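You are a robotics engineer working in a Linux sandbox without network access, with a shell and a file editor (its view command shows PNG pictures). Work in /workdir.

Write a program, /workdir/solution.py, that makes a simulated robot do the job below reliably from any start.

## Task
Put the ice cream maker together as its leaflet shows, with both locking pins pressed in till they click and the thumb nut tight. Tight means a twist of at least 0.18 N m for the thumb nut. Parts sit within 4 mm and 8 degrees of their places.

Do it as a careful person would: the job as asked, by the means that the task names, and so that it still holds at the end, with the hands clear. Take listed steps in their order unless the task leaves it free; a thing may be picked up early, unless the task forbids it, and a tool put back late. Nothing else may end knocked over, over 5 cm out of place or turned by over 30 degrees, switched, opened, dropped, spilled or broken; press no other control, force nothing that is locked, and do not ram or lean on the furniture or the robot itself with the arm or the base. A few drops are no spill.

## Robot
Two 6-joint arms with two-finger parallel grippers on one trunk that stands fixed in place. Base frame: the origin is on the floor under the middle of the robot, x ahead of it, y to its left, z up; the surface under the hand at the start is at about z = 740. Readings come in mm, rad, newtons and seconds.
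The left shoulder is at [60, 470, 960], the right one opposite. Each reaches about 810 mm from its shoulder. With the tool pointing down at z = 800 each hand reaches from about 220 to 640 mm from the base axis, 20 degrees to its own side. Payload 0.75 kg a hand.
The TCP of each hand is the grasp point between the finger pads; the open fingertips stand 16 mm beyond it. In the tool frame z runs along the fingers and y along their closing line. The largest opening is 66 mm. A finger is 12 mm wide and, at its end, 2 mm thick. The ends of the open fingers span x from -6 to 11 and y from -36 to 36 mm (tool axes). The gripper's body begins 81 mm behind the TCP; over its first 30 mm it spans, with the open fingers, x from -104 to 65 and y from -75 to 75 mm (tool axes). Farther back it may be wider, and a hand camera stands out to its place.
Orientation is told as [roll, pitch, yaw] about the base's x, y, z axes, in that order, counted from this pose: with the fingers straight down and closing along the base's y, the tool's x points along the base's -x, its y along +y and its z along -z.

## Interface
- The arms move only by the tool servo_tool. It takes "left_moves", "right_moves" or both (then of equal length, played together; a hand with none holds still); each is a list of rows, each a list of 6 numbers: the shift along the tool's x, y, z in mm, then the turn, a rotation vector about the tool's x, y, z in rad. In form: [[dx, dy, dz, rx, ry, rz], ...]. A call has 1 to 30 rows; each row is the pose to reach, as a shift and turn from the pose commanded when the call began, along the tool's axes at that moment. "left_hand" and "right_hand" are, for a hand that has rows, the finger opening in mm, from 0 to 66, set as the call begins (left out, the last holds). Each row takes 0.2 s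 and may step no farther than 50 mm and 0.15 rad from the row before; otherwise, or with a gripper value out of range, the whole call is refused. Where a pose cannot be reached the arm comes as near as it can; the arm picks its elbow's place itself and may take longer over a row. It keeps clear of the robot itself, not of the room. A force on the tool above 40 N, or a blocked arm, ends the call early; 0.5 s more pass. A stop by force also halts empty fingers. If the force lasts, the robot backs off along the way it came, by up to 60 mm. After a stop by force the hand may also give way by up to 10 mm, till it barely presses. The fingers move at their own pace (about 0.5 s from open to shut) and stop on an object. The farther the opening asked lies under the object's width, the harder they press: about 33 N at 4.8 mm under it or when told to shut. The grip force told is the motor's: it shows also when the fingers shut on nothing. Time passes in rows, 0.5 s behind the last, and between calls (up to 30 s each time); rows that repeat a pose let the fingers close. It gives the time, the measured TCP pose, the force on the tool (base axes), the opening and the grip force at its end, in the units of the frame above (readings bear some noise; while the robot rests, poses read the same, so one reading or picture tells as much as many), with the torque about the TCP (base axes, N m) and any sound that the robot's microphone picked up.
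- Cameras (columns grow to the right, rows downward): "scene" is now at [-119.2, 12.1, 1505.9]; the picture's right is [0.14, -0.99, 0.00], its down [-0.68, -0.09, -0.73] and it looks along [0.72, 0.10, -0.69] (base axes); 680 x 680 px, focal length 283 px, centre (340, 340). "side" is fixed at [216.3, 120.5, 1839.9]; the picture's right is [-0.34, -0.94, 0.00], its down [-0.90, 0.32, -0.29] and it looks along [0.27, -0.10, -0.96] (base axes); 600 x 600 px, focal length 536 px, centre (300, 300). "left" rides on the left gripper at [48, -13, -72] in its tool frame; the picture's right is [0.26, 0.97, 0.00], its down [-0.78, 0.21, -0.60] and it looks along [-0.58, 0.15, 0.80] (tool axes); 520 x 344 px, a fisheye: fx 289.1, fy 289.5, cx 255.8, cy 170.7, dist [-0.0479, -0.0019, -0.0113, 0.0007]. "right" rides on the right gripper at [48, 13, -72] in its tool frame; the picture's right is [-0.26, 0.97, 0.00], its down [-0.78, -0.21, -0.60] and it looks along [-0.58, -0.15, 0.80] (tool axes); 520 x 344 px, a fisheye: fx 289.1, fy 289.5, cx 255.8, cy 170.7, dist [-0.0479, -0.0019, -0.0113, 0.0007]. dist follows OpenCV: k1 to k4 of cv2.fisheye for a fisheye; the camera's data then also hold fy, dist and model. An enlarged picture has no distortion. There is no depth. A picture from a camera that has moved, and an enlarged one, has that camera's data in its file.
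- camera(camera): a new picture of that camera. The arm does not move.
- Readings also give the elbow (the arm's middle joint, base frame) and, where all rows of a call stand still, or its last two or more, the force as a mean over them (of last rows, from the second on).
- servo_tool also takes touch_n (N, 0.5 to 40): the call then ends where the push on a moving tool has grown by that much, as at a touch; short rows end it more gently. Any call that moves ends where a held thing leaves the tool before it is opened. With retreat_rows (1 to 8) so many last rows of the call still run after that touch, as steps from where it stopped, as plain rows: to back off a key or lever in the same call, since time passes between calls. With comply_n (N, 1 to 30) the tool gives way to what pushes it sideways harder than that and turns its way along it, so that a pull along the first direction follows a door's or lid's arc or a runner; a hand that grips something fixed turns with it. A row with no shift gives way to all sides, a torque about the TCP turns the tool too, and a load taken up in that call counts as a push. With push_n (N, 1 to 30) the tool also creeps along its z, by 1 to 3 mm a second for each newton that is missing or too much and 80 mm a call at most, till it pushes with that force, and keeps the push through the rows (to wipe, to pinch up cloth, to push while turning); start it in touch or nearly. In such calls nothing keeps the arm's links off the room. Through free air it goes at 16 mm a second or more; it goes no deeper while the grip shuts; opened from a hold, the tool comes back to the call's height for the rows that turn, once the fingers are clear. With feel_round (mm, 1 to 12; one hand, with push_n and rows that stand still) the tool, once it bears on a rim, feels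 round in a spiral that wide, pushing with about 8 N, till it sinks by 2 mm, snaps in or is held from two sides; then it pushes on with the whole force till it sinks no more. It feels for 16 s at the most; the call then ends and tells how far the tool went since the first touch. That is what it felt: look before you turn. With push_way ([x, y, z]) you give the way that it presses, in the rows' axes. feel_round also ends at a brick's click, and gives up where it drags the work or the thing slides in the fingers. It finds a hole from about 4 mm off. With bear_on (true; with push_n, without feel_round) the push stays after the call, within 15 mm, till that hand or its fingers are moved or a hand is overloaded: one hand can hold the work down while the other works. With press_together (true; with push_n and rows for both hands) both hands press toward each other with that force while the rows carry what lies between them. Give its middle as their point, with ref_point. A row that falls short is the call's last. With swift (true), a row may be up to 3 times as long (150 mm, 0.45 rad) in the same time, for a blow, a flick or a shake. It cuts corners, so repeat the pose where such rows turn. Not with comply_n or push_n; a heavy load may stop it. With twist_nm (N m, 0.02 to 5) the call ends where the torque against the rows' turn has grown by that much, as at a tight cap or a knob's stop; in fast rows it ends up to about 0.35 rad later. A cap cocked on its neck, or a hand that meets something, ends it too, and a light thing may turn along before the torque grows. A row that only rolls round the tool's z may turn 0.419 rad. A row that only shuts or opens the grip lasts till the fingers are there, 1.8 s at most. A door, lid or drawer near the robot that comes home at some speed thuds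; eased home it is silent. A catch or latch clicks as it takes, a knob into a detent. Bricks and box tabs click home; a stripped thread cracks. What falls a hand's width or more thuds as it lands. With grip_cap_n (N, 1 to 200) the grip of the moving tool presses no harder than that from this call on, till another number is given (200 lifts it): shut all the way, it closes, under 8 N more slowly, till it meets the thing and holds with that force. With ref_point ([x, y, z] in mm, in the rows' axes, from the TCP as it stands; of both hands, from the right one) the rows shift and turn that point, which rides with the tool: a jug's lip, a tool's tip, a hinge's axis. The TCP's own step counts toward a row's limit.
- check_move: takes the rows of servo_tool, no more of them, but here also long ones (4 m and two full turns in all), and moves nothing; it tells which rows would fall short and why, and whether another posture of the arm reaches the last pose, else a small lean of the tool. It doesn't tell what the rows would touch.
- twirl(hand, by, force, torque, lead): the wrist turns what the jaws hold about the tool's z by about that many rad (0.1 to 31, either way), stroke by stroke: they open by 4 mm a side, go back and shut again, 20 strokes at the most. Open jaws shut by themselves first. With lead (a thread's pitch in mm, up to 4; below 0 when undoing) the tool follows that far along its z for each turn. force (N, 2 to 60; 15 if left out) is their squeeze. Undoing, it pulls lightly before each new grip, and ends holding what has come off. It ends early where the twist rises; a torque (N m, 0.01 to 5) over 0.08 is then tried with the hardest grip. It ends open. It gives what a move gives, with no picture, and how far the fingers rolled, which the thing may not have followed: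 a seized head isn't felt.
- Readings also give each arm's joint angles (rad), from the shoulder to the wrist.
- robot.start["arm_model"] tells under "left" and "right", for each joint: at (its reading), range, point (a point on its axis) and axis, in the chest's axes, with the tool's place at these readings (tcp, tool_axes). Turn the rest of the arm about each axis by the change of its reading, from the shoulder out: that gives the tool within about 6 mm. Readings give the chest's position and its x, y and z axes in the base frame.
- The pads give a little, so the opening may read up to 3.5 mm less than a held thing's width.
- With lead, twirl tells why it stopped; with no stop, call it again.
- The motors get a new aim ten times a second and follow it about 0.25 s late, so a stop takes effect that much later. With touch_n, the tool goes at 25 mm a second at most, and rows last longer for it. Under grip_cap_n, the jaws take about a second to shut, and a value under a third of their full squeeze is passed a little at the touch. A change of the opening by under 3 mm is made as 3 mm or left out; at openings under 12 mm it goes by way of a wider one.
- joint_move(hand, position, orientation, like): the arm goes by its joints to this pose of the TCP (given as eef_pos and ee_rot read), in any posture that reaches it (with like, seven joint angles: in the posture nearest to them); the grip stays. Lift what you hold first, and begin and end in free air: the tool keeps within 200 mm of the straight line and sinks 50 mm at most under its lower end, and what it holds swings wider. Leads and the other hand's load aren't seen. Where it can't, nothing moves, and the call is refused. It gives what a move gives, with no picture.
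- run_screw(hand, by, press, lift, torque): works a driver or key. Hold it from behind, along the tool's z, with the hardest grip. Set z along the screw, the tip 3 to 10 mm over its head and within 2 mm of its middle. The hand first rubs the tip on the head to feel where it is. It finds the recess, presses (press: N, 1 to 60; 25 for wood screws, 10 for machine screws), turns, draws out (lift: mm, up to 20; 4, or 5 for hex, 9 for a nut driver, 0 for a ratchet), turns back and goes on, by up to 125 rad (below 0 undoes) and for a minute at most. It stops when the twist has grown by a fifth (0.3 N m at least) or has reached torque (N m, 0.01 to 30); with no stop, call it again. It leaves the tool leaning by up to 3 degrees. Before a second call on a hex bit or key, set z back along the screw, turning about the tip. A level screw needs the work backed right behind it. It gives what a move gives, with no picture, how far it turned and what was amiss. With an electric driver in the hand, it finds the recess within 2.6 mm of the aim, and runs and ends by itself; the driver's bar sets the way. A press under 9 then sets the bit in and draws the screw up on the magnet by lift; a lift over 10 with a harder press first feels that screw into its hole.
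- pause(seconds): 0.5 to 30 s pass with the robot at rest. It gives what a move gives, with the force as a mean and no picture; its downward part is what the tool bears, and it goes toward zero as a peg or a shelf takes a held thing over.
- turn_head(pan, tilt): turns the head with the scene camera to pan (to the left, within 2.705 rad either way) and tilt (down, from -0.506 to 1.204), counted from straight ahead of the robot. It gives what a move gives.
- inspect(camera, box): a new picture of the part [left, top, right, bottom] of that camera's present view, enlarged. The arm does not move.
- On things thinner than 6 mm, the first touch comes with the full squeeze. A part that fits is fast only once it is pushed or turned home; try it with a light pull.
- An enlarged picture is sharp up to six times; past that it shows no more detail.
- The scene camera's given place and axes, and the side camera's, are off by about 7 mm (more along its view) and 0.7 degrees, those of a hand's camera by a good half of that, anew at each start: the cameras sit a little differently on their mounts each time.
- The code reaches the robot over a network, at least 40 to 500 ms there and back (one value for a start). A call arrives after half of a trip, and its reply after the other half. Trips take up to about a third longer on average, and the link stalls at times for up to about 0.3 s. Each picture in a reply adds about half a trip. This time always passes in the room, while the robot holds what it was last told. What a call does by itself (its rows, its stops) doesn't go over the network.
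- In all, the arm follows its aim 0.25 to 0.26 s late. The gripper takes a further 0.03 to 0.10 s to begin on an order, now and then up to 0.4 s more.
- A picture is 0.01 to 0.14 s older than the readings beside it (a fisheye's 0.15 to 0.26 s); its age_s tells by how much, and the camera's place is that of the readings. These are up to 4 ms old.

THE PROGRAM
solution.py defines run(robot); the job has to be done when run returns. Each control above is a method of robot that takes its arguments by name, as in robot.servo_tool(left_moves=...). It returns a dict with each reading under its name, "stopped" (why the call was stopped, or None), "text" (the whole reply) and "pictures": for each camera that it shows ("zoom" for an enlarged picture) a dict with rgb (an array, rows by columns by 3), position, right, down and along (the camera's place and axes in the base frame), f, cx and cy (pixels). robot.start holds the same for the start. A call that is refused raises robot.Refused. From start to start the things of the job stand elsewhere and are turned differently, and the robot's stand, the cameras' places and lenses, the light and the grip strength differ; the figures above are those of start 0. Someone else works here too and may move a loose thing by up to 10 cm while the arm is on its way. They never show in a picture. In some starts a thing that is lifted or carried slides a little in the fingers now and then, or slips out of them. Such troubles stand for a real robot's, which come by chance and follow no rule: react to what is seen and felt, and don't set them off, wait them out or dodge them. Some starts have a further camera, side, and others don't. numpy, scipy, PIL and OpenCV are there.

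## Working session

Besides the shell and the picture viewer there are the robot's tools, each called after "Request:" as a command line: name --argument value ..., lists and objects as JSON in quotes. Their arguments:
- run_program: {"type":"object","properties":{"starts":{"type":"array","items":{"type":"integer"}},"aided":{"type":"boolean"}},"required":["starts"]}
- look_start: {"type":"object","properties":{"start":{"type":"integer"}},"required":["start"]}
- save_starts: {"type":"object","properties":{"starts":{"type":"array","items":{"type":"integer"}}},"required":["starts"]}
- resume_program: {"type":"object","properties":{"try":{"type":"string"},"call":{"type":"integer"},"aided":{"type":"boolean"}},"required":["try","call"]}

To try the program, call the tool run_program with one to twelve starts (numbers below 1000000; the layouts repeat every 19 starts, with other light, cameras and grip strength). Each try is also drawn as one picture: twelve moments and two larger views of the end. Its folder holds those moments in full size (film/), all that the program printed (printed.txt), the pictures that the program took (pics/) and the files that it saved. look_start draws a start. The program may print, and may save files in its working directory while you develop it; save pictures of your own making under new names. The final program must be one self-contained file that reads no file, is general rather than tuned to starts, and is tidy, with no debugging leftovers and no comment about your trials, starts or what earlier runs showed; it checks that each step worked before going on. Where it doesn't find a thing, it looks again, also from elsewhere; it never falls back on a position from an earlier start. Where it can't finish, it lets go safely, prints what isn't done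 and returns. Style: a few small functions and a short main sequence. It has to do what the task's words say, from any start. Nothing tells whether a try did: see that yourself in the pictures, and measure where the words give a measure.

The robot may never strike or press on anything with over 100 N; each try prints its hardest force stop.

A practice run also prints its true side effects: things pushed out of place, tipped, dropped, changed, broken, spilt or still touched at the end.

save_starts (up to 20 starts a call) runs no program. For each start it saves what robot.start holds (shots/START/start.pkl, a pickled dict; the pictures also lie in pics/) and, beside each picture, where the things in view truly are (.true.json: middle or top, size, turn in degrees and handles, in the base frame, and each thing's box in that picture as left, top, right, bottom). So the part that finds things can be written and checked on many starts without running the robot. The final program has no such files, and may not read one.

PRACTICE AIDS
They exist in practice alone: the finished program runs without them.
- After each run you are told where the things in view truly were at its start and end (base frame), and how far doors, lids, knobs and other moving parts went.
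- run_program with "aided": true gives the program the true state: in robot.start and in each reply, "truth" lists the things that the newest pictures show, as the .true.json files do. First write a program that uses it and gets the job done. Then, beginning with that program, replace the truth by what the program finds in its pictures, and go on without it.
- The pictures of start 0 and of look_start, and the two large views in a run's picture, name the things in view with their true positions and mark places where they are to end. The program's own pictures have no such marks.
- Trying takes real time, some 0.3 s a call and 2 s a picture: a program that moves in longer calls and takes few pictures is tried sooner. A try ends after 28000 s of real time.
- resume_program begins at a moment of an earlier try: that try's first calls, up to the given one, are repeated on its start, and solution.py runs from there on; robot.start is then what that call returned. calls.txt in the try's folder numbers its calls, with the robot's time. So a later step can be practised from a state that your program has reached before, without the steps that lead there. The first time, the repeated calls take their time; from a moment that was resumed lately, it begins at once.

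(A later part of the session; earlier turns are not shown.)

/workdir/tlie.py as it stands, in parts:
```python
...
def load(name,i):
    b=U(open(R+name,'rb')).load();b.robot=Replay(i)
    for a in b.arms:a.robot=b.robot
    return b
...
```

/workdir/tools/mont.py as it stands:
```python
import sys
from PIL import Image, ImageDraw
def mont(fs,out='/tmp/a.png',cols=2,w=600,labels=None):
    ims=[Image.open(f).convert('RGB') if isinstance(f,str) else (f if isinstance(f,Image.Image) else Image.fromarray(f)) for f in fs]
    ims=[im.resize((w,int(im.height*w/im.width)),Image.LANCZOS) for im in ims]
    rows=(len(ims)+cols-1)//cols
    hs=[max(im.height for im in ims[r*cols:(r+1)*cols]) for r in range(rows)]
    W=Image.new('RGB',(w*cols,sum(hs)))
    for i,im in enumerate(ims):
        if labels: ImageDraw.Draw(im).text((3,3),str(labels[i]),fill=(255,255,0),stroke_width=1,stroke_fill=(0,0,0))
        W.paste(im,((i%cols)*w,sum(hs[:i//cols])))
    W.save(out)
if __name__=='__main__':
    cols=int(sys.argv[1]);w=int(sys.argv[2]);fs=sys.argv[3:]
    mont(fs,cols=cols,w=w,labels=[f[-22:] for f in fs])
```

Request:
run_program --starts '[210,212,219,221,222,226,227,228,230,232,234,236]'

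```text
start 210: the program ran to its end; ended at 1726 s after 753 calls; force stops 1, the hardest at 40 N; side effects: none; picture: runs/040_start210/film.png
truly, at the start (base frame, mm): ice cream tub middle [488.0, 38.0, 818.0], turned -166.0 degrees; ice pack middle [592.0, 310.0, 802.0], turned -177.0 degrees; ice pack middle [505.0, 335.0, 808.0], turned 0.0 degrees; ice pack middle [505.0, 275.0, 808.0], turned 0.0 degrees; ice pack middle [505.0, 215.0, 808.0], turned 0.0 degrees; cream can middle [489.0, -190.0, 803.0], turned -94.0 degrees; dasher middle [481.0, -310.0, 831.0], turned -94.0 degrees; cream can lid middle [365.0, -176.0, 757.0], turned -94.0 degrees; cross bar middle [358.0, 399.0, 764.0], turned 59.0 degrees; hand crank middle [375.0, -307.0, 775.0], turned 32.0 degrees; locking pin middle [534.0, 375.0, 756.0], turned 47.0 degrees; locking pin middle [620.0, 392.0, 748.0], turned 49.0 degrees; thumb nut middle [415.0, 235.0, 754.0], turned 180.0 degrees; cream can tray middle [420.0, -245.0, 753.0], turned -94.0 degrees; ice pack tray middle [420.0, 305.0, 755.0], turned -90.0 degrees
truly, at the end (base frame, mm): ice cream tub middle [322.0, 10.0, 818.0], turned -163.0 degrees; ice pack middle [274.0, 36.0, 816.0], turned 62.0 degrees; ice pack middle [371.0, -17.0, 816.0], turned 62.0 degrees; ice pack middle [297.0, -41.0, 816.0], turned -28.0 degrees; ice pack middle [350.0, 59.0, 816.0], turned -28.0 degrees; cream can middle [322.0, 10.0, 811.0], turned -67.0 degrees; dasher middle [322.0, 10.0, 843.0], turned 9.0 degrees; cream can lid middle [322.0, 11.0, 873.0], turned 26.0 degrees; cross bar middle [322.0, 10.0, 896.0], turned 17.0 degrees; hand crank middle [295.0, 3.0, 935.0], turned -166.0 degrees; locking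 pin middle [227.0, -19.0, 895.0], turned 135.0 degrees; locking pin middle [418.0, 40.0, 895.0], turned 88.0 degrees; thumb nut middle [322.0, 10.0, 926.0], turned -78.0 degrees; ice pack tray middle [413.0, 305.0, 755.0], turned -90.0 degrees
Trying again: the tub is not where it was
Trying again: the left arm stopped: stopped in row 3 (left hand): the force on the tool passed its limit at 40 N (the readings are from after the stop); the commanded pose is now the measured one

start 212: the program ran to its end; ended at 1477 s after 757 calls; force stops 0; side effects: none; picture: runs/040_start212/film.png
truly, at the start (base frame, mm): ice cream tub middle [500.0, 34.0, 818.0], turned 11.0 degrees; ice pack middle [431.0, 318.0, 808.0], turned -105.0 degrees; ice pack middle [496.0, 390.0, 808.0], turned 99.0 degrees; ice pack middle [555.0, 275.0, 808.0], turned 0.0 degrees; ice pack middle [555.0, 215.0, 808.0], turned 0.0 degrees; cream can middle [482.0, -202.0, 803.0], turned 2.0 degrees; dasher middle [646.0, -259.0, 825.0], turned -128.0 degrees; cream can lid middle [385.0, -169.0, 757.0], turned -93.0 degrees; cross bar middle [333.0, 396.0, 760.0], turned -72.0 degrees; hand crank middle [402.0, -316.0, 775.0], turned 70.0 degrees; locking pin middle [475.0, 322.0, 757.0], turned -123.0 degrees; locking pin middle [609.0, 367.0, 753.0], turned -14.0 degrees; thumb nut middle [438.0, 262.0, 754.0], turned 91.0 degrees; ice pack tray middle [470.0, 305.0, 755.0], turned -90.0 degrees; cream can tray middle [441.0, -237.0, 753.0], turned -93.0 degrees
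truly, at the end (base frame, mm): ice cream tub middle [315.0, -1.0, 818.0], turned 10.0 degrees; ice pack middle [347.0, 44.0, 816.0], turned 145.0 degrees; ice pack middle [282.0, -48.0, 816.0], turned -35.0 degrees; ice pack middle [360.0, -34.0, 816.0], turned 55.0 degrees; ice pack middle [268.0, 31.0, 816.0], turned -125.0 degrees; cream can middle [315.0, -1.0, 811.0], turned 29.0 degrees; dasher middle [314.0, -1.0, 844.0], turned -173.0 degrees; cream can lid middle [315.0, -1.0, 873.0], turned -84.0 degrees; cross bar middle [315.0, -2.0, 896.0], turned -170.0 degrees; hand crank middle [286.0, -7.0, 935.0], turned -169.0 degrees; locking pin middle [414.0, 16.0, 894.0], turned 79.0 degrees; locking pin middle [217.0, -19.0, 894.0], turned 165.0 degrees; thumb nut middle [314.0, -1.0, 926.0], turned -148.0 degrees
Trying again: the left arm stopped: stopped in row 9 (left hand): the held thing left the tool; the commanded pose is now the measured one

start 219: the program ran to its end; ended at 1520 s after 730 calls; force stops 0; side effects: none; picture: runs/040_start219/film.png
truly, at the start (base frame, mm): ice cream tub middle [526.0, 28.0, 818.0], turned 84.0 degrees; ice pack middle [657.0, 342.0, 802.0], turned 166.0 degrees; ice pack middle [553.0, 332.0, 808.0], turned -5.0 degrees; ice pack middle [547.0, 272.0, 808.0], turned -5.0 degrees; ice pack middle [542.0, 213.0, 808.0], turned -5.0 degrees; cream can middle [505.0, -211.0, 803.0], turned -79.0 degrees; dasher middle [497.0, -306.0, 831.0], turned -86.0 degrees; cream can lid middle [363.0, -190.0, 757.0], turned -86.0 degrees; cross bar middle [377.0, 416.0, 763.0], turned -100.0 degrees; hand crank middle [409.0, -301.0, 775.0], turned -48.0 degrees; locking pin middle [512.0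, 375.0, 756.0], turned 68.0 degrees; locking pin middle [438.0, 330.0, 756.0], turned 2.0 degrees; thumb nut middle [482.0, 261.0, 754.0], turned 147.0 degrees; cream can tray middle [428.0, -251.0, 753.0], turned -86.0 degrees; ice pack tray middle [466.0, 310.0, 755.0], turned -95.0 degrees
truly, at the end (base frame, mm): ice cream tub middle [314.0, -3.0, 818.0], turned 73.0 degrees; ice pack middle [287.0, 45.0, 816.0], turned -152.0 degrees; ice pack middle [364.0, 23.0, 816.0], turned -62.0 degrees; ice pack middle [339.0, -54.0, 816.0], turned 28.0 degrees; ice pack middle [264.0, -31.0, 816.0], turned -62.0 degrees; cream can middle [313.0, -2.0, 811.0], turned -51.0 degrees; dasher middle [314.0, -2.0, 843.0], turned -71.0 degrees; cream can lid middle [313.0, -2.0, 873.0], turned -73.0 degrees; cross bar middle [314.0, -2.0, 896.0], turned -108.0 degrees; hand crank middle [325.0, -28.0, 935.0], turned -69.0 degrees; locking pin middle [284.0, -98.0, 895.0], turned 141.0 degrees; locking pin middle [343.0, 92.0, 894.0], turned 59.0 degrees; thumb nut middle [314.0, -2.0, 926.0], turned -70.0 degrees
Trying again: the tub has not come along

start 221: the program ran to its end; ended at 1816 s after 821 calls; force stops 0; side effects: none; picture: runs/040_start221/film.png
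truly, at the start (base frame, mm): ice cream tub middle [444.0, 79.0, 818.0], turned 2.0 degrees; ice pack middle [640.0, 445.0, 802.0], turned -122.0 degrees; ice pack middle [483.0, 382.0, 808.0], turned 179.0 degrees; ice pack middle [542.0, 312.0, 808.0], turned 1.0 degrees; ice pack middle [543.0, 252.0, 808.0], turned 1.0 degrees; cream can middle [557.0, -148.0, 803.0], turned -90.0 degrees; dasher middle [413.0, -285.0, 831.0], turned -180.0 degrees; cream can lid middle [454.0, -123.0, 757.0], turned 26.0 degrees; cross bar middle [358.0, 370.0, 765.0], turned -99.0 degrees; hand crank middle [488.0, -242.0, 775.0], turned 110.0 degrees; locking pin middle [483.0, 428.0, 756.0], turned 30.0 degrees; locking pin middle [630.0, 353.0, 748.0], turned 145.0 degrees; thumb nut middle [426.0, 304.0, 754.0], turned -22.0 degrees; cream can tray middle [492.0, -208.0, 753.0], turned -90.0 degrees; ice pack tray middle [456.0, 340.0, 755.0], turned -89.0 degrees
truly, at the end (base frame, mm): ice cream tub middle [313.0, 13.0, 818.0], turned 7.0 degrees; ice pack middle [269.0, 45.0, 816.0], turned 52.0 degrees; ice pack middle [358.0, -23.0, 816.0], turned 52.0 degrees; ice pack middle [280.0, -33.0, 816.0], turned -38.0 degrees; ice pack middle [349.0, 57.0, 816.0], turned -38.0 degrees; cream can middle [314.0, 12.0, 811.0], turned -64.0 degrees; dasher middle [313.0, 11.0, 843.0], turned -180.0 degrees; cream can lid middle [314.0, 12.0, 873.0], turned 43.0 degrees; cross bar middle [314.0, 12.0, 896.0], turned -173.0 degrees; hand crank middle [285.0, 9.0, 935.0], turned -176.0 degrees; locking pin middle [412.0, 25.0, 894.0], turned 48.0 degrees; locking pin middle [214.0, 0.0, 895.0], turned 69.0 degrees; thumb nut middle [313.0, 11.0, 926.0], turned 141.0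 degrees; ice pack tray middle [457.0, 340.0, 755.0], turned -89.0 degrees
Trying again: the thumb nut does not go in

start 222: the program ran to its end; ended at 1587 s after 714 calls; force stops 3, the hardest at 55 N; side effects: none; picture: runs/040_start222/film.png
truly, at the start (base frame, mm): ice cream tub middle [489.0, 35.0, 818.0], turned 169.0 degrees; ice pack middle [383.0, 360.0, 808.0], turned 51.0 degrees; ice pack middle [445.0, 307.0, 808.0], turned -76.0 degrees; ice pack middle [505.0, 275.0, 808.0], turned 0.0 degrees; ice pack middle [365.0, 202.0, 808.0], turned 140.0 degrees; cream can middle [457.0, -196.0, 803.0], turned -95.0 degrees; dasher middle [594.0, -232.0, 825.0], turned -65.0 degrees; cream can lid middle [353.0, -156.0, 757.0], turned -36.0 degrees; cross bar middle [294.0, 377.0, 762.0], turned -88.0 degrees; hand crank middle [336.0, -330.0, 775.0], turned -15.0 degrees; locking pin middle [595.0, 317.0, 749.0], turned 138.0 degrees; locking pin middle [454.0, 389.0, 756.0], turned -150.0 degrees; thumb nut middle [394.0, 277.0, 754.0], turned 87.0 degrees; cream can tray middle [387.0, -250.0, 753.0], turned -95.0 degrees; ice pack tray middle [420.0, 305.0, 755.0], turned -90.0 degrees
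truly, at the end (base frame, mm): ice cream tub middle [302.0, -3.0, 818.0], turned 155.0 degrees; ice pack middle [284.0, 49.0, 816.0], turned 20.0 degrees; ice pack middle [250.0, -23.0, 816.0], turned -69.0 degrees; ice pack middle [356.0, 16.0, 816.0], turned -70.0 degrees; ice pack middle [322.0, -56.0, 816.0], turned 20.0 degrees; cream can middle [302.0, -2.0, 811.0], turned -91.0 degrees; dasher middle [302.0, -3.0, 844.0], turned -21.0 degrees; cream can lid middle [302.0, -2.0, 873.0], turned -105.0 degrees; cross bar middle [303.0, -3.0, 896.0], turned 155.0 degrees; hand crank middle [449.0, -13.0, 751.0], turned 122.0 degrees; locking pin middle [393.0, -44.0, 894.0], turned 121.0 degrees; locking pin middle [211.0, 39.0, 895.0], turned 21.0 degrees; thumb nut middle [398.0, 277.0, 754.0], turned 87.0 degrees; cream can tray middle [404.0, -365.0, 753.0], turned -86.0 degrees; ice pack tray middle [424.0, 304.0, 755.0], turned -90.0 degrees
Trying again: the crank does not go in
Trying again: no crank is to be seen
Trying again: the crank is out of reach
Trying again: the crank is out of reach
Trying again: the crank is out of reach
Trying again: the crank is out of reach
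Trying again: the crank is out of reach
Trying again: the crank is out of reach
Trying again: the crank is out of reach
Trying again: the crank is out of reach
Trying again: the crank is out of reach
Trying again: the crank is out of reach
Not fitted: crank, thumb nut

start 226: the program ran to its end; ended at 1417 s after 730 calls; force stops 0; side effects: none; picture: runs/040_start226/film.png
truly, at the start (base frame, mm): ice cream tub middle [399.0, 23.0, 818.0], turned 18.0 degrees; ice pack middle [461.0, 405.0, 808.0], turned -105.0 degrees; ice pack middle [596.0, 331.0, 802.0], turned 52.0 degrees; ice pack middle [505.0, 275.0, 808.0], turned 0.0 degrees; ice pack middle [505.0, 215.0, 808.0], turned 0.0 degrees; cream can middle [588.0, -269.0, 797.0], turned 138.0 degrees; dasher middle [483.0, -304.0, 831.0], turned -90.0 degrees; cream can lid middle [359.0, -179.0, 757.0], turned -90.0 degrees; cross bar middle [335.0, 305.0, 765.0], turned -90.0 degrees; hand crank middle [394.0, -295.0, 775.0], turned 90.0 degrees; locking pin middle [218.0, 372.0, 751.0], turned -161.0 degrees; locking pin middle [438.0, 296.0, 756.0], turned 150.0 degrees; thumb nut middle [415.0, 235.0, 754.0], turned 180.0 degrees; ice pack tray middle [420.0, 305.0, 755.0], turned -90.0 degrees; cream can tray middle [418.0, -244.0, 753.0], turned -90.0 degrees
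truly, at the end (base frame, mm): ice cream tub middle [322.0, -2.0, 818.0], turned 18.0 degrees; ice pack middle [349.0, 48.0, 816.0], turned 153.0 degrees; ice pack middle [275.0, 24.0, 816.0], turned -117.0 degrees; ice pack middle [373.0, -29.0, 816.0], turned 63.0 degrees; ice pack middle [298.0, -53.0, 816.0], turned -27.0 degrees; cream can middle [323.0, -3.0, 811.0], turned 167.0 degrees; dasher middle [323.0, -3.0, 843.0], turned 13.0 degrees; cream can lid middle [323.0, -3.0, 873.0], turned -84.0 degrees; cross bar middle [323.0, -3.0, 896.0], turned -162.0 degrees; hand crank middle [295.0, -11.0, 935.0], turned -163.0 degrees; locking pin middle [227.0, -32.0, 894.0], turned 136.0 degrees; locking pin middle [418.0, 28.0, 895.0], turned 91.0 degrees; thumb nut middle [323.0, -3.0, 926.0], turned -109.0 degrees; ice pack tray middle [421.0, 305.0, 755.0], turned -90.0 degrees

start 227: the program ran to its end; ended at 1408 s after 673 calls; force stops 0; side effects: none; picture: runs/040_start227/film.png
truly, at the start (base frame, mm): ice cream tub middle [424.0, 48.0, 818.0], turned -11.0 degrees; ice pack middle [463.0, 381.0, 808.0], turned 127.0 degrees; ice pack middle [607.0, 312.0, 802.0], turned 155.0 degrees; ice pack middle [505.0, 275.0, 808.0], turned 0.0 degrees; ice pack middle [505.0, 215.0, 808.0], turned 0.0 degrees; cream can middle [590.0, -199.0, 797.0], turned -72.0 degrees; dasher middle [458.0, -301.0, 831.0], turned -95.0 degrees; cream can lid middle [344.0, -167.0, 757.0], turned -95.0 degrees; cross bar middle [335.0, 305.0, 765.0], turned -90.0 degrees; hand crank middle [369.0, -283.0, 775.0], turned -168.0 degrees; locking pin middle [401.0, 394.0, 756.0], turned -123.0 degrees; locking pin middle [415.0, 305.0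, 767.0], turned -180.0 degrees; thumb nut middle [442.0, 244.0, 754.0], turned -42.0 degrees; ice pack tray middle [420.0, 305.0, 755.0], turned -90.0 degrees; cream can tray middle [398.0, -236.0, 753.0], turned -95.0 degrees
truly, at the end (base frame, mm): ice cream tub middle [316.0, 15.0, 818.0], turned -5.0 degrees; ice pack middle [359.0, 52.0, 816.0], turned 130.0 degrees; ice pack middle [280.0, 59.0, 816.0], turned 40.0 degrees; ice pack middle [273.0, -20.0, 816.0], turned -50.0 degrees; ice pack middle [352.0, -29.0, 816.0], turned 39.0 degrees; cream can middle [316.0, 14.0, 811.0], turned -48.0 degrees; dasher middle [315.0, 13.0, 843.0], turned -13.0 degrees; cream can lid middle [316.0, 14.0, 873.0], turned 179.0 degrees; cross bar middle [315.0, 14.0, 896.0], turned 175.0 degrees; hand crank middle [287.0, 18.0, 935.0], turned 170.0 degrees; locking pin middle [416.0, 6.0, 895.0], turned 80.0 degrees; locking pin middle [217.0, 24.0, 894.0], turned 130.0 degrees; thumb nut middle [315.0, 13.0, 926.0], turned 156.0 degrees; ice pack tray middle [418.0, 306.0, 755.0], turned -90.0 degrees

start 228: the program ran to its end; ended at 1673 s after 703 calls; force stops 0; side effects: none; picture: runs/040_start228/film.png
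truly, at the start (base frame, mm): ice cream tub middle [461.0, 93.0, 818.0], turned -11.0 degrees; ice pack middle [542.0, 445.0, 808.0], turned 0.0 degrees; ice pack middle [629.0, 429.0, 802.0], turned -45.0 degrees; ice pack middle [541.0, 325.0, 808.0], turned 0.0 degrees; ice pack middle [541.0, 265.0, 808.0], turned 0.0 degrees; cream can middle [413.0, -277.0, 803.0], turned 59.0 degrees; dasher middle [560.0, -255.0, 831.0], turned -89.0 degrees; cream can lid middle [492.0, -122.0, 757.0], turned 22.0 degrees; cross bar middle [345.0, 423.0, 764.0], turned 114.0 degrees; hand crank middle [496.0, -248.0, 775.0], turned -96.0 degrees; locking pin middle [466.0, 381.0, 757.0], turned 26.0 degrees; locking pin middle [494.0, 451.0, 756.0], turned 90.0 degrees; thumb nut middle [451.0, 286.0, 754.0], turned 180.0 degrees; cream can tray middle [494.0, -196.0, 753.0], turned -89.0 degrees; ice pack tray middle [457.0, 356.0, 755.0], turned -90.0 degrees
truly, at the end (base frame, mm): ice cream tub middle [307.0, 14.0, 818.0], turned -6.0 degrees; ice pack middle [266.0, -22.0, 816.0], turned -51.0 degrees; ice pack middle [351.0, 47.0, 816.0], turned -51.0 degrees; ice pack middle [344.0, -29.0, 816.0], turned 39.0 degrees; ice pack middle [272.0, 57.0, 816.0], turned 39.0 degrees; cream can middle [307.0, 13.0, 811.0], turned 90.0 degrees; dasher middle [306.0, 12.0, 843.0], turned -15.0 degrees; cream can lid middle [306.0, 13.0, 873.0], turned 37.0 degrees; cross bar middle [306.0, 13.0, 896.0], turned -6.0 degrees; hand crank middle [278.0, 17.0, 935.0], turned 170.0 degrees; locking pin middle [208.0, 24.0, 894.0], turned 20.0 degrees; locking pin middle [407.0, 4.0, 894.0], turned 66.0 degrees; thumb nut middle [306.0, 12.0, 926.0], turned 8.0 degrees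; ice pack tray middle [459.0, 356.0, 755.0], turned -91.0 degrees

start 230: the program ran to its end; ended at 1611 s after 715 calls; force stops 0; side effects: none; picture: runs/040_start230/film.png
truly, at the start (base frame, mm): ice cream tub middle [450.0, 27.0, 818.0], turned 95.0 degrees; ice pack middle [598.0, 310.0, 802.0], turned 116.0 degrees; ice pack middle [603.0, 387.0, 802.0], turned -43.0 degrees; ice pack middle [505.0, 275.0, 808.0], turned 0.0 degrees; ice pack middle [456.0, 228.0, 808.0], turned 65.0 degrees; cream can middle [485.0, -185.0, 803.0], turned -90.0 degrees; dasher middle [485.0, -305.0, 831.0], turned -90.0 degrees; cream can lid middle [360.0, -180.0, 757.0], turned -90.0 degrees; cross bar middle [335.0, 305.0, 765.0], turned -90.0 degrees; hand crank middle [388.0, -280.0, 775.0], turned -149.0 degrees; locking pin middle [401.0, 316.0, 756.0], turned 115.0 degrees; locking pin middle [268.0, 299.0, 748.0], turned -158.0 degrees; thumb nut middle [396.0, 252.0, 754.0], turned 171.0 degrees; cream can tray middle [420.0, -245.0, 753.0], turned -90.0 degrees; ice pack tray middle [420.0, 305.0, 755.0], turned -90.0 degrees
truly, at the end (base frame, mm): ice cream tub middle [319.0, 5.0, 818.0], turned 101.0 degrees; ice pack middle [366.0, -28.0, 816.0], turned 56.0 degrees; ice pack middle [272.0, 35.0, 816.0], turned -124.0 degrees; ice pack middle [287.0, -41.0, 816.0], turned -34.0 degrees; ice pack middle [350.0, 52.0, 816.0], turned -34.0 degrees; cream can middle [319.0, 5.0, 811.0], turned -69.0 degrees; dasher middle [320.0, 5.0, 843.0], turned -83.0 degrees; cream can lid middle [319.0, 6.0, 873.0], turned -79.0 degrees; cross bar middle [320.0, 6.0, 896.0], turned 101.0 degrees; hand crank middle [326.0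, -23.0, 935.0], turned -78.0 degrees; locking pin middle [300.0, 103.0, 894.0], turned 67.0 degrees; locking pin middle [339.0, -93.0, 894.0], turned 164.0 degrees; thumb nut middle [320.0, 5.0, 926.0], turned -76.0 degrees; ice pack tray middle [420.0, 305.0, 755.0], turned -90.0 degrees

start 232: the program ran to its end; ended at 1494 s after 743 calls; force stops 0; side effects: none; picture: runs/040_start232/film.png
truly, at the start (base frame, mm): ice cream tub middle [488.0, 56.0, 818.0], turned -174.0 degrees; ice pack middle [653.0, 375.0, 802.0], turned -146.0 degrees; ice pack middle [470.0, 464.0, 808.0], turned -167.0 degrees; ice pack middle [448.0, 310.0, 808.0], turned 25.0 degrees; ice pack middle [555.0, 265.0, 808.0], turned 0.0 degrees; cream can middle [488.0, -186.0, 803.0], turned 32.0 degrees; dasher middle [636.0, -277.0, 825.0], turned -104.0 degrees; cream can lid middle [363.0, -174.0, 757.0], turned -84.0 degrees; cross bar middle [385.0, 355.0, 765.0], turned -90.0 degrees; hand crank middle [412.0, -288.0, 775.0], turned 159.0 degrees; locking pin middle [559.0, 325.0, 767.0], turned -97.0 degrees; locking pin middle [503.0, 333.0, 756.0], turned 38.0 degrees; thumb nut middle [553.0, 211.0, 751.0], turned -68.0 degrees; cream can tray middle [429.0, -232.0, 753.0], turned -84.0 degrees
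truly, at the end (base frame, mm): ice cream tub middle [337.0, 12.0, 818.0], turned -170.0 degrees; ice pack middle [292.0, 43.0, 816.0], turned 55.0 degrees; ice pack middle [384.0, -22.0, 816.0], turned 55.0 degrees; ice pack middle [371.0, 57.0, 816.0], turned -35.0 degrees; ice pack middle [306.0, -35.0, 816.0], turned -36.0 degrees; cream can middle [337.0, 11.0, 811.0], turned 65.0 degrees; dasher middle [337.0, 12.0, 843.0], turned 2.0 degrees; cream can lid middle [338.0, 11.0, 873.0], turned -178.0 degrees; cross bar middle [338.0, 12.0, 896.0], turned -170.0 degrees; hand crank middle [309.0, 8.0, 935.0], turned -174.0 degrees; locking pin middle [239.0, -5.0, 894.0], turned -114.0 degrees; locking pin middle [436.0, 29.0, 895.0], turned 36.0 degrees; thumb nut middle [337.0, 12.0, 926.0], turned 172.0 degrees; ice pack tray middle [469.0, 356.0, 755.0], turned -90.0 degrees

start 234: the program ran to its end; ended at 1791 s after 778 calls; force stops 0; side effects: none; picture: runs/040_start234/film.png
truly, at the start (base frame, mm): ice cream tub middle [518.0, 45.0, 818.0], turned -1.0 degrees; ice pack middle [652.0, 363.0, 802.0], turned -19.0 degrees; ice pack middle [642.0, 305.0, 802.0], turned 9.0 degrees; ice pack middle [555.0, 275.0, 808.0], turned 0.0 degrees; ice pack middle [555.0, 215.0, 808.0], turned 0.0 degrees; cream can middle [535.0, -185.0, 803.0], turned -90.0 degrees; dasher middle [648.0, -318.0, 825.0], turned -124.0 degrees; cream can lid middle [398.0, -161.0, 757.0], turned -25.0 degrees; cross bar middle [354.0, 398.0, 764.0], turned 73.0 degrees; hand crank middle [409.0, -334.0, 775.0], turned 47.0 degrees; locking pin middle [505.0, 321.0, 756.0], turned -46.0 degrees; locking pin middle [448.0, 402.0, 757.0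], turned -1.0 degrees; thumb nut middle [493.0, 229.0, 754.0], turned 3.0 degrees; cream can tray middle [470.0, -245.0, 753.0], turned -90.0 degrees
truly, at the end (base frame, mm): ice cream tub middle [316.0, 5.0, 818.0], turned 1.0 degrees; ice pack middle [275.0, 42.0, 816.0], turned -134.0 degrees; ice pack middle [354.0, 46.0, 816.0], turned 138.0 degrees; ice pack middle [357.0, -35.0, 816.0], turned 46.0 degrees; ice pack middle [278.0, -35.0, 816.0], turned -44.0 degrees; cream can middle [315.0, 6.0, 811.0], turned -56.0 degrees; dasher middle [315.0, 6.0, 843.0], turned -1.0 degrees; cream can lid middle [315.0, 6.0, 873.0], turned -10.0 degrees; cross bar middle [315.0, 5.0, 896.0], turned 1.0 degrees; hand crank middle [286.0, 4.0, 935.0], turned -177.0 degrees; locking pin middle [416.0, 8.0, 894.0], turned 95.0 degrees; locking pin middle [216.0, 3.0, 894.0], turned 111.0 degrees; thumb nut middle [314.0, 6.0, 926.0], turned 171.0 degrees

start 236: the program ran to its end; ended at 1624 s after 789 calls; force stops 0; side effects: none; picture: runs/040_start236/film.png
truly, at the start (base frame, mm): ice cream tub middle [416.0, -70.0, 818.0], turned -91.0 degrees; ice pack middle [592.0, 275.0, 802.0], turned 178.0 degrees; ice pack middle [417.0, 225.0, 808.0], turned 179.0 degrees; ice pack middle [505.0, 175.0, 808.0], turned 0.0 degrees; ice pack middle [407.0, 175.0, 808.0], turned -179.0 degrees; cream can middle [485.0, -285.0, 803.0], turned -90.0 degrees; dasher middle [597.0, -329.0, 825.0], turned 15.0 degrees; cream can lid middle [363.0, -267.0, 757.0], turned -38.0 degrees; cross bar middle [335.0, 205.0, 765.0], turned -90.0 degrees; hand crank middle [331.0, -411.0, 775.0], turned 87.0 degrees; locking pin middle [604.0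, 202.0, 748.0], turned 135.0 degrees; locking pin middle [415.0, 316.0, 756.0], turned 27.0 degrees; thumb nut middle [503.0, 346.0, 751.0], turned -13.0 degrees; ice pack tray middle [420.0, 205.0, 755.0], turned -90.0 degrees; cream can tray middle [420.0, -345.0, 753.0], turned -90.0 degrees
truly, at the end (base frame, mm): ice cream tub middle [320.0, -8.0, 818.0], turned -96.0 degrees; ice pack middle [363.0, 26.0, 816.0], turned -51.0 degrees; ice pack middle [285.0, 35.0, 816.0], turned -140.0 degrees; ice pack middle [357.0, -51.0, 816.0], turned 40.0 degrees; ice pack middle [276.0, -43.0, 816.0], turned 132.0 degrees; cream can middle [319.0, -7.0, 811.0], turned -49.0 degrees; dasher middle [319.0, -6.0, 843.0], turned 124.0 degrees; cream can lid middle [319.0, -6.0, 873.0], turned -16.0 degrees; cross bar middle [319.0, -7.0, 896.0], turned 84.0 degrees; hand crank middle [337.0, -29.0, 935.0], turned -53.0 degrees; locking pin middle [310.0, -107.0, 894.0], turned 157.0 degrees; locking pin middle [329.0, 92.0, 895.0], turned 41.0 degrees; thumb nut middle [319.0, -6.0, 926.0], turned -107.0 degrees; cream can tray middle [420.0, -345.0, 753.0], turned -90.0 degrees
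Trying again: the left arm stopped: stopped in row 5 (left hand): the held thing left the tool; the commanded pose is now the measured one
Trying again: the cross bar has turned too far in the fingers
```

```bash
cd /workdir; cp solution.py old/solution_040.py; cmp solution.py runs/040_start222/solution.py && echo same; ls runs/040_start222; ls runs/040_start222/pics | tail -150 | grep png | tr '\n' ' '; grep -n -i -E "stop|heard|snap|thud" runs/040_start222/calls.txt | cut -c1-260; tail -5 runs/040_start222/calls.txt | cut -c1-200
```

```text
same
calls.txt
film
film.png
pics
printed.txt
solution.py
573_zoom.png 574_zoom.png 591_zoom.png 592_zoom.png 624_zoom.png 625_zoom.png 626_zoom.png 628_zoom.png 630_zoom.png 636_zoom.png 637_zoom.png 641_zoom.png 643_zoom.png 645_zoom.png 647_zoom.png 649_zoom.png 651_zoom.png 653_zoom.png 655_zoom.png 658_zoom.png 660_zoom.png 662_zoom.png 664_zoom.png 666_zoom.png 668_zoom.png 670_zoom.png 672_zoom.png 675_zoom.png 677_zoom.png 679_zoom.png 681_zoom.png 683_zoom.png 685_zoom.png 687_zoom.png 689_zoom.png 694_zoom.png 695_zoom.png 696_zoom.png 699_zoom.png 701_zoom.png 708_zoom.png 709_zoom.png 712_zoom.png 714_zoom.png 716_zoom.png 720_zoom.png 721_zoom.png 722_zoom.png 726_zoom.png 727_zoom.png 728_zoom.png 731_zoom.png 732_zoom.png 733_zoom.png 736_zoom.png 737_zoom.png 738_zoom.png 741_zoom.png 742_zoom.png 743_zoom.png 746_zoom.png 747_zoom.png 748_zoom.png 751_zoom.png 752_zoom.png 753_zoom.png 756_zoom.png 757_zoom.png 758_zoom.png 761_zoom.png 762_zoom.png 763_zoom.png 766_zoom.png 767_zoom.png 768_zoom.png 710 1584.9 s joint_move
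711 1585.8 s joint_move
712 1586.0 s inspect
713 1586.6 s inspect
714 1587.3 s inspect
```

View /workdir/runs/040_start222/film.png

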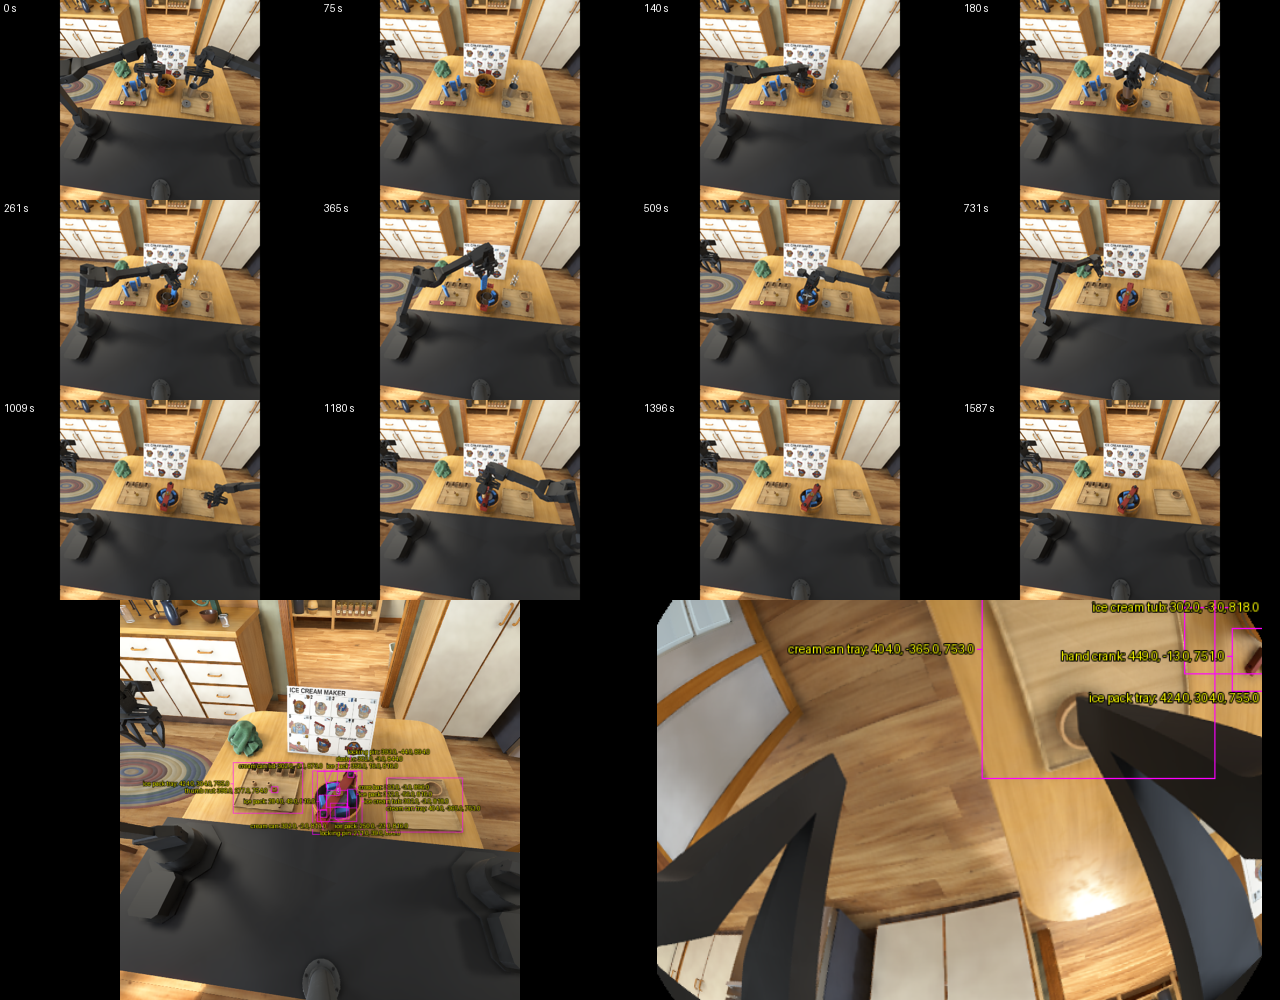

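```bash
cd /workdir; R=runs/040_start222; ls $R/pics | grep png | awk -F_ '$1+0>=520 && $1+0<=730' | tr '\n' ' '; python3 - <<'EOF'
import glob,json,os
for f in sorted(glob.glob('/workdir/runs/040_start222/pics/*.json')):
    n=int(os.path.basename(f).split('_')[0])
    if 520<=n<=722:
        j=json.load(open(f));print(n,[round(x) for x in j.get('position',[])],end='; ')
EOF
echo; sed -n 520,625p $R/calls.txt | cut -c1-60 | tr '\n' '|'; python3 tools/mont.py 4 500 $(ls $R/pics/*.png | awk -F/ '{n=$NF+0} n>=525 && n<=630' | tail -24)
```

```text
520_zoom.png 535_zoom.png 536_zoom.png 554_zoom.png 555_zoom.png 573_zoom.png 574_zoom.png 591_zoom.png 592_zoom.png 624_zoom.png 625_zoom.png 626_zoom.png 628_zoom.png 630_zoom.png 636_zoom.png 637_zoom.png 641_zoom.png 643_zoom.png 645_zoom.png 647_zoom.png 649_zoom.png 651_zoom.png 653_zoom.png 655_zoom.png 658_zoom.png 660_zoom.png 662_zoom.png 664_zoom.png 666_zoom.png 668_zoom.png 670_zoom.png 672_zoom.png 675_zoom.png 677_zoom.png 679_zoom.png 681_zoom.png 683_zoom.png 685_zoom.png 687_zoom.png 689_zoom.png 694_zoom.png 695_zoom.png 696_zoom.png 699_zoom.png 701_zoom.png 708_zoom.png 709_zoom.png 712_zoom.png 714_zoom.png 716_zoom.png 720_zoom.png 721_zoom.png 722_zoom.png 726_zoom.png 727_zoom.png 728_zoom.png 520 [-132, 8, 1488]; 535 [359, -12, 1014]; 536 [-132, 8, 1488]; 554 [359, -15, 1013]; 555 [-132, 8, 1488]; 573 [360, -13, 1009]; 574 [-132, 8, 1488]; 591 [360, -13, 1010]; 592 [-132, 8, 1488]; 624 [-132, 8, 1488]; 625 [-132, 8, 1488]; 626 [-132, 8, 1488]; 628 [221, -100, 1010]; 630 [220, -101, 984]; 636 [185, 50, 1006]; 637 [-132, 8, 1488]; 641 [-132, 8, 1488]; 643 [349, -181, 1066]; 645 [358, -123, 1062]; 647 [335, -147, 1065]; 649 [-132, 8, 1488]; 651 [397, -377, 1071]; 653 [395, -352, 1064]; 655 [366, -373, 1067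]; 658 [-132, 8, 1488]; 660 [256, -384, 1072]; 662 [250, -340, 1065]; 664 [242, -364, 1068]; 666 [-132, 8, 1488]; 668 [500, -385, 1066]; 670 [506, -342, 1057]; 672 [479, -365, 1068]; 675 [-132, 8, 1488]; 677 [378, -232, 1068]; 679 [381, -182, 1061]; 681 [360, -206, 1067]; 683 [-132, 8, 1488]; 685 [392, -549, 1072]; 687 [393, -508, 1066]; 689 [371, -544, 1069]; 694 [-132, 8, 1488]; 695 [-132, 8, 1488]; 696 [-132, 8, 1488]; 699 [280, 10, 1008]; 701 [279, 11, 983]; 708 [260, 30, 1012]; 709 [-132, 8, 1488]; 712 [-132, 8, 1488]; 714 [347, -182, 1065]; 716 [351, -127, 1063]; 720 [-132, 8, 1488]; 721 [-132, 8, 1488]; 722 [-132, 8, 1488]; 
520 1120.3 s servo_tool|521 1121.8 s servo_tool|522 1123.3 s servo_tool|523 1124.8 s servo_tool|524 1126.7 s servo_tool|525 1127.0 s inspect|526 1127.4 s inspect|527 1130.5 s servo_tool|528 1132.4 s servo_tool|529 1133.9 s servo_tool|530 1135.5 s servo_tool|531 1137.1 s servo_tool|532 1138.6 s servo_tool|533 1140.1 s servo_tool|534 1141.6 s servo_tool|535 1143.1 s servo_tool|536 1144.6 s servo_tool|537 1146.1 s servo_tool|538 1147.6 s servo_tool|539 1149.2 s servo_tool|540 1150.7 s servo_tool|541 1152.2 s servo_tool|542 1153.7 s servo_tool|543 1153.9 s inspect|544 1154.4 s inspect|545 1157.2 s servo_tool|546 1158.7 s servo_tool|547 1160.2 s servo_tool|548 1161.7 s servo_tool|549 1163.4 s servo_tool|550 1165.0 s servo_tool|551 1166.5 s servo_tool|552 1168.0 s servo_tool|553 1169.5 s servo_tool|554 1171.0 s servo_tool|555 1172.6 s servo_tool|556 1174.1 s servo_tool|557 1175.6 s servo_tool|558 1177.1 s servo_tool|559 1178.6 s servo_tool|560 1179.5 s joint_move|561 1180.9 s servo_tool|562 1183.0 s servo_tool|563 1186.0 s servo_tool|564 1187.3 s servo_tool|565 1188.9 s servo_tool|566 1190.7 s servo_tool|567 1192.1 s servo_tool|568 1193.8 s servo_tool|569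 1195.8 s servo_tool|570 1197.3 s servo_tool|571 1199.9 s servo_tool|572 1206.5 s servo_tool|573 1208.2 s servo_tool|574 1209.2 s joint_move|575 1209.4 s inspect|576 1211.3 s inspect|577 1211.8 s inspect|578 1220.5 s servo_tool|579 1220.7 s inspect|580 1223.7 s servo_tool|581 1223.8 s inspect|582 1226.8 s servo_tool|583 1228.3 s servo_tool|584 1233.8 s servo_tool|585 1235.3 s servo_tool|586 1237.8 s servo_tool|587 1238.0 s inspect|588 1238.4 s inspect|589 1246.5 s servo_tool|590 1247.8 s servo_tool|591 1248.0 s inspect|592 1253.9 s servo_tool|593 1254.2 s inspect|594 1260.8 s servo_tool|595 1261.0 s inspect|596 1272.9 s servo_tool|597 1273.0 s inspect|598 1288.0 s servo_tool|599 1288.2 s inspect|600 1293.1 s servo_tool|601 1293.3 s inspect|602 1300.1 s servo_tool|603 1300.3 s inspect|604 1311.5 s servo_tool|605 1311.7 s inspect|606 1324.2 s servo_tool|607 1324.4 s inspect|608 1329.0 s servo_tool|609 1329.2 s inspect|610 1334.9 s servo_tool|611 1335.1 s inspect|612 1345.7 s servo_tool|613 1345.9 s inspect|614 1358.8 s servo_tool|615 1359.0 s inspect|616 1363.9 s servo_tool|617 1364.1 s inspect|618 1370.8 s servo_tool|619 1371.2 s inspect|620 1382.7 s servo_tool|621 1382.9 s inspect|622 1396.1 s servo_tool|623 1396.2 s inspect|624 1401.4 s servo_tool|625 1401.6 s inspect|
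```

View /tmp/a.png

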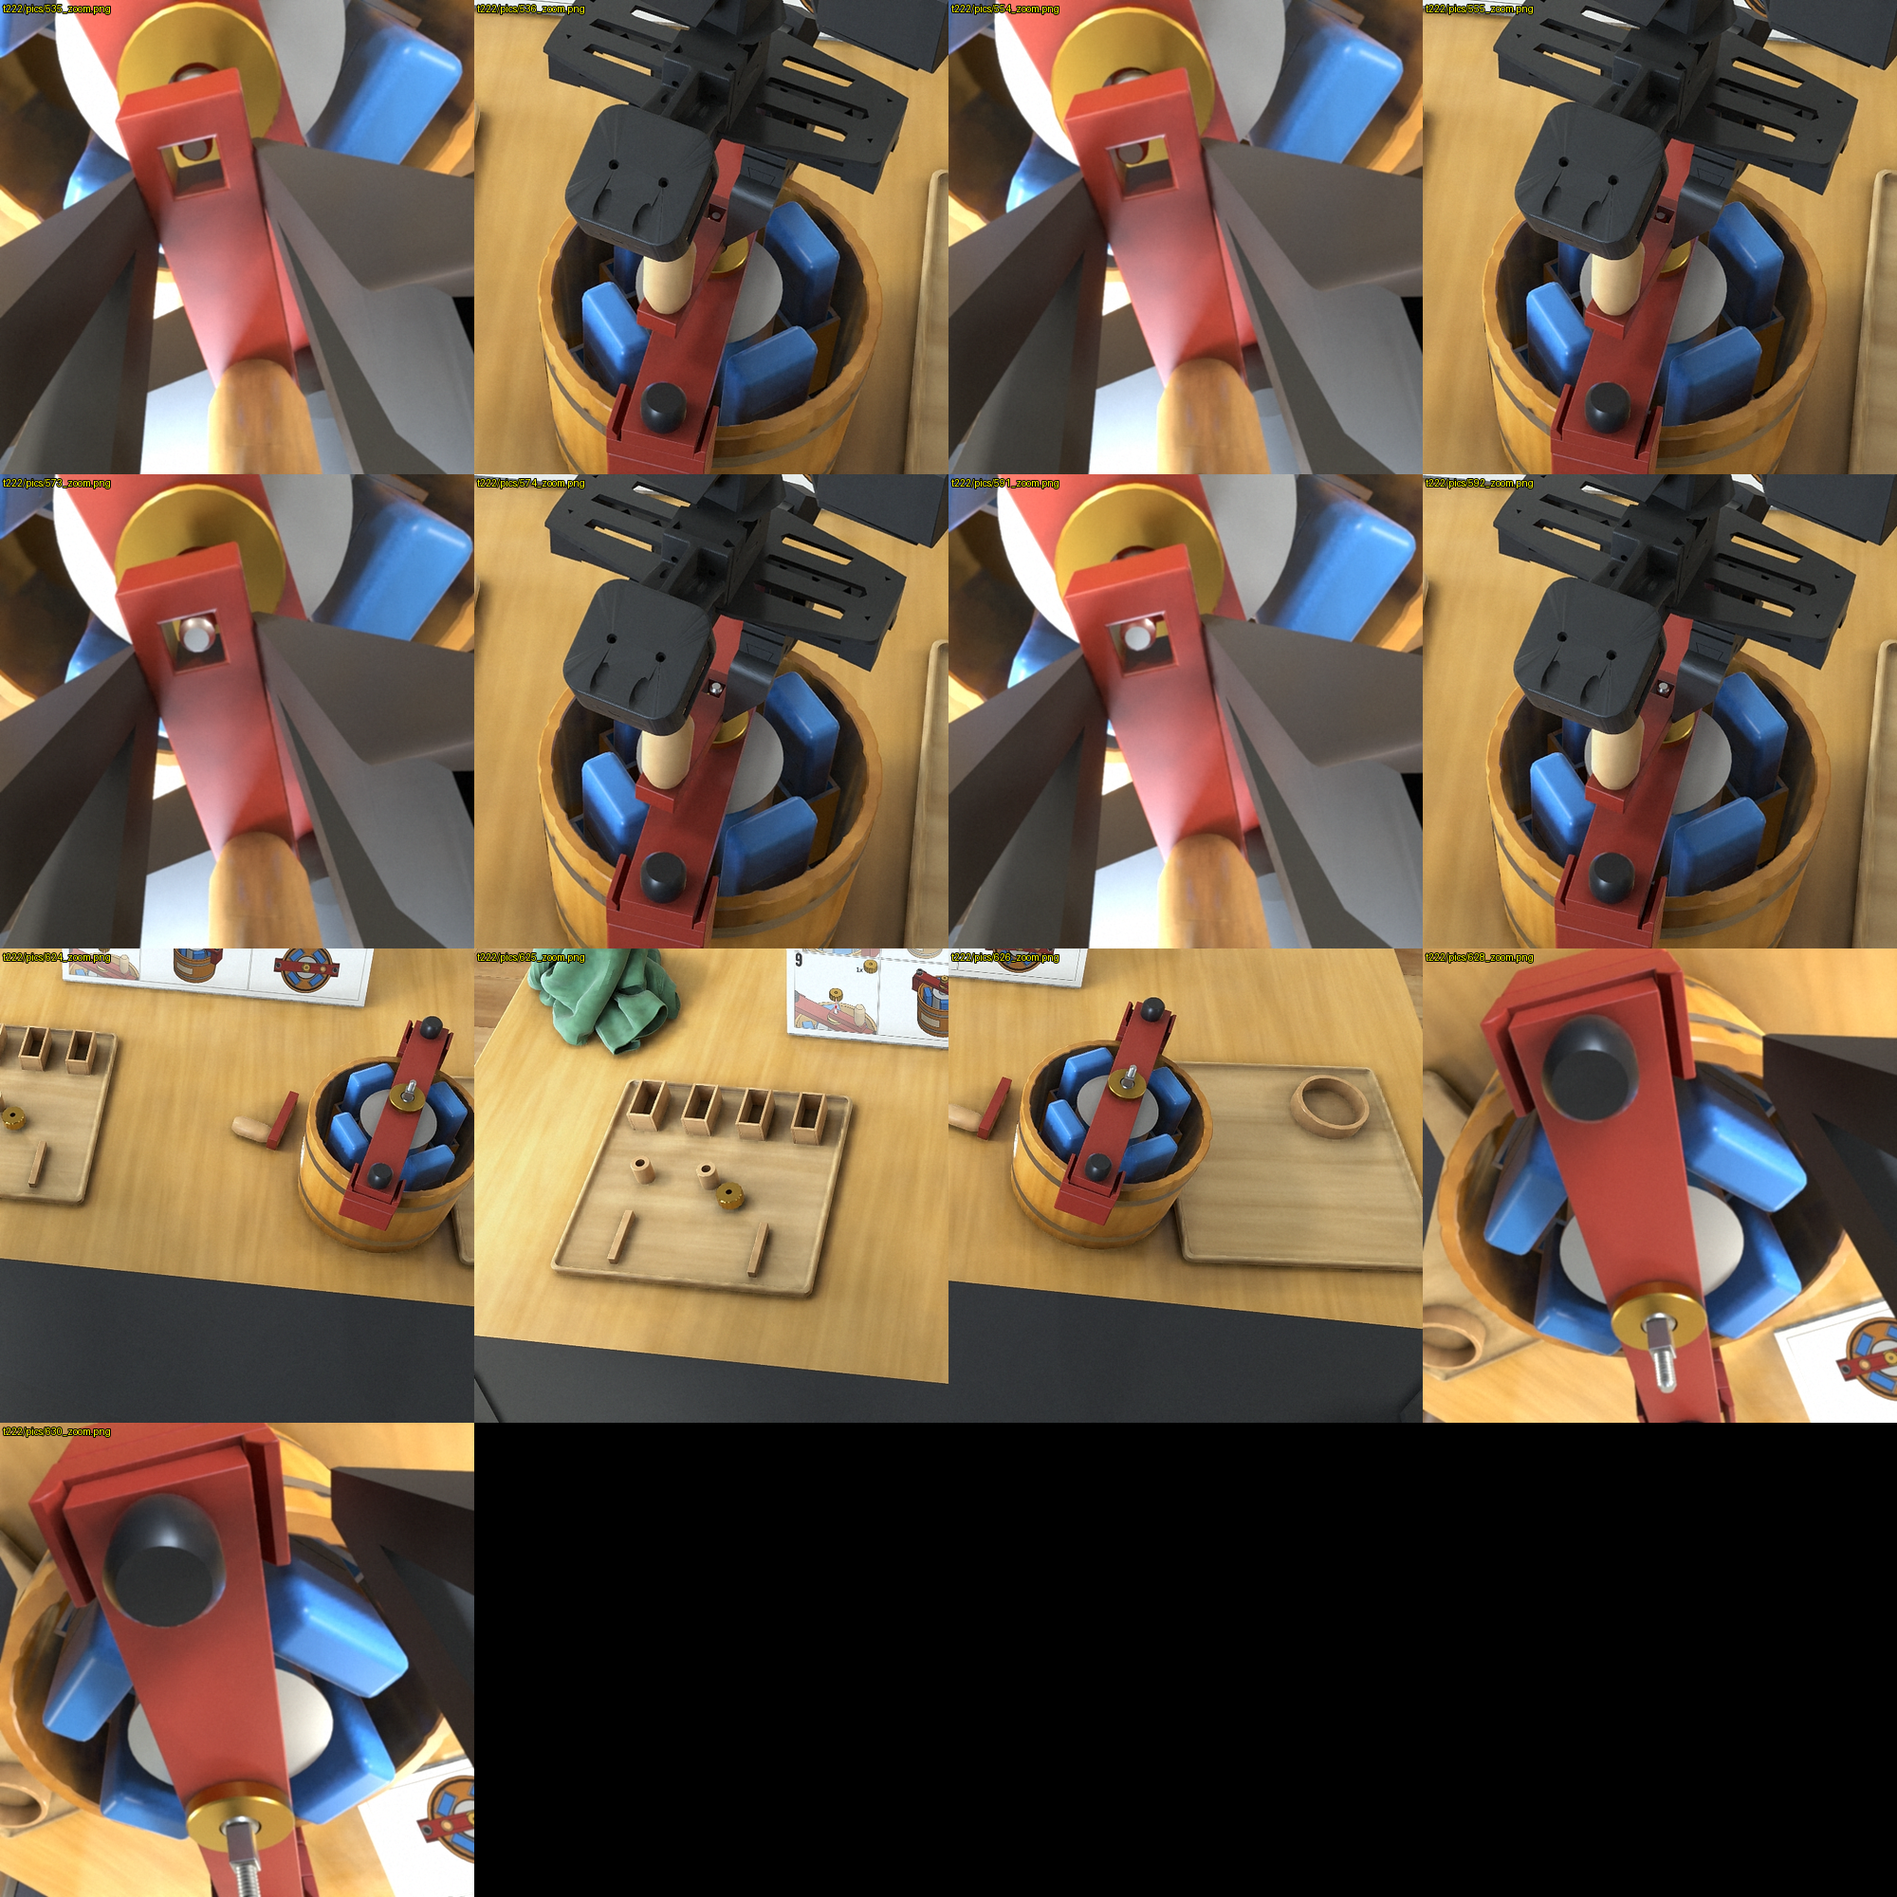

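```bash
cd /workdir; R=runs/040_start222; ls $R/pics | grep png | awk -F_ '$1+0>=470 && $1+0<=536' | tr '\n' ' '; ls $R/film; python3 tools/mont.py 3 660 $(ls $R/pics/*.png | awk -F/ '{n=$NF+0} n>=480 && n<=520' | tail -8) $R/pics/624_zoom.png
```

```text
470_zoom.png 471_zoom.png 489_zoom.png 491_zoom.png 498_zoom.png 499_zoom.png 501_zoom.png 502_zoom.png 519_zoom.png 520_zoom.png 535_zoom.png 536_zoom.png 00_0s.png
01_75s.png
02_140s.png
03_180s.png
04_261s.png
05_365s.png
06_509s.png
07_731s.png
08_1009s.png
09_1180s.png
10_1396s.png
11_1587s.png
```

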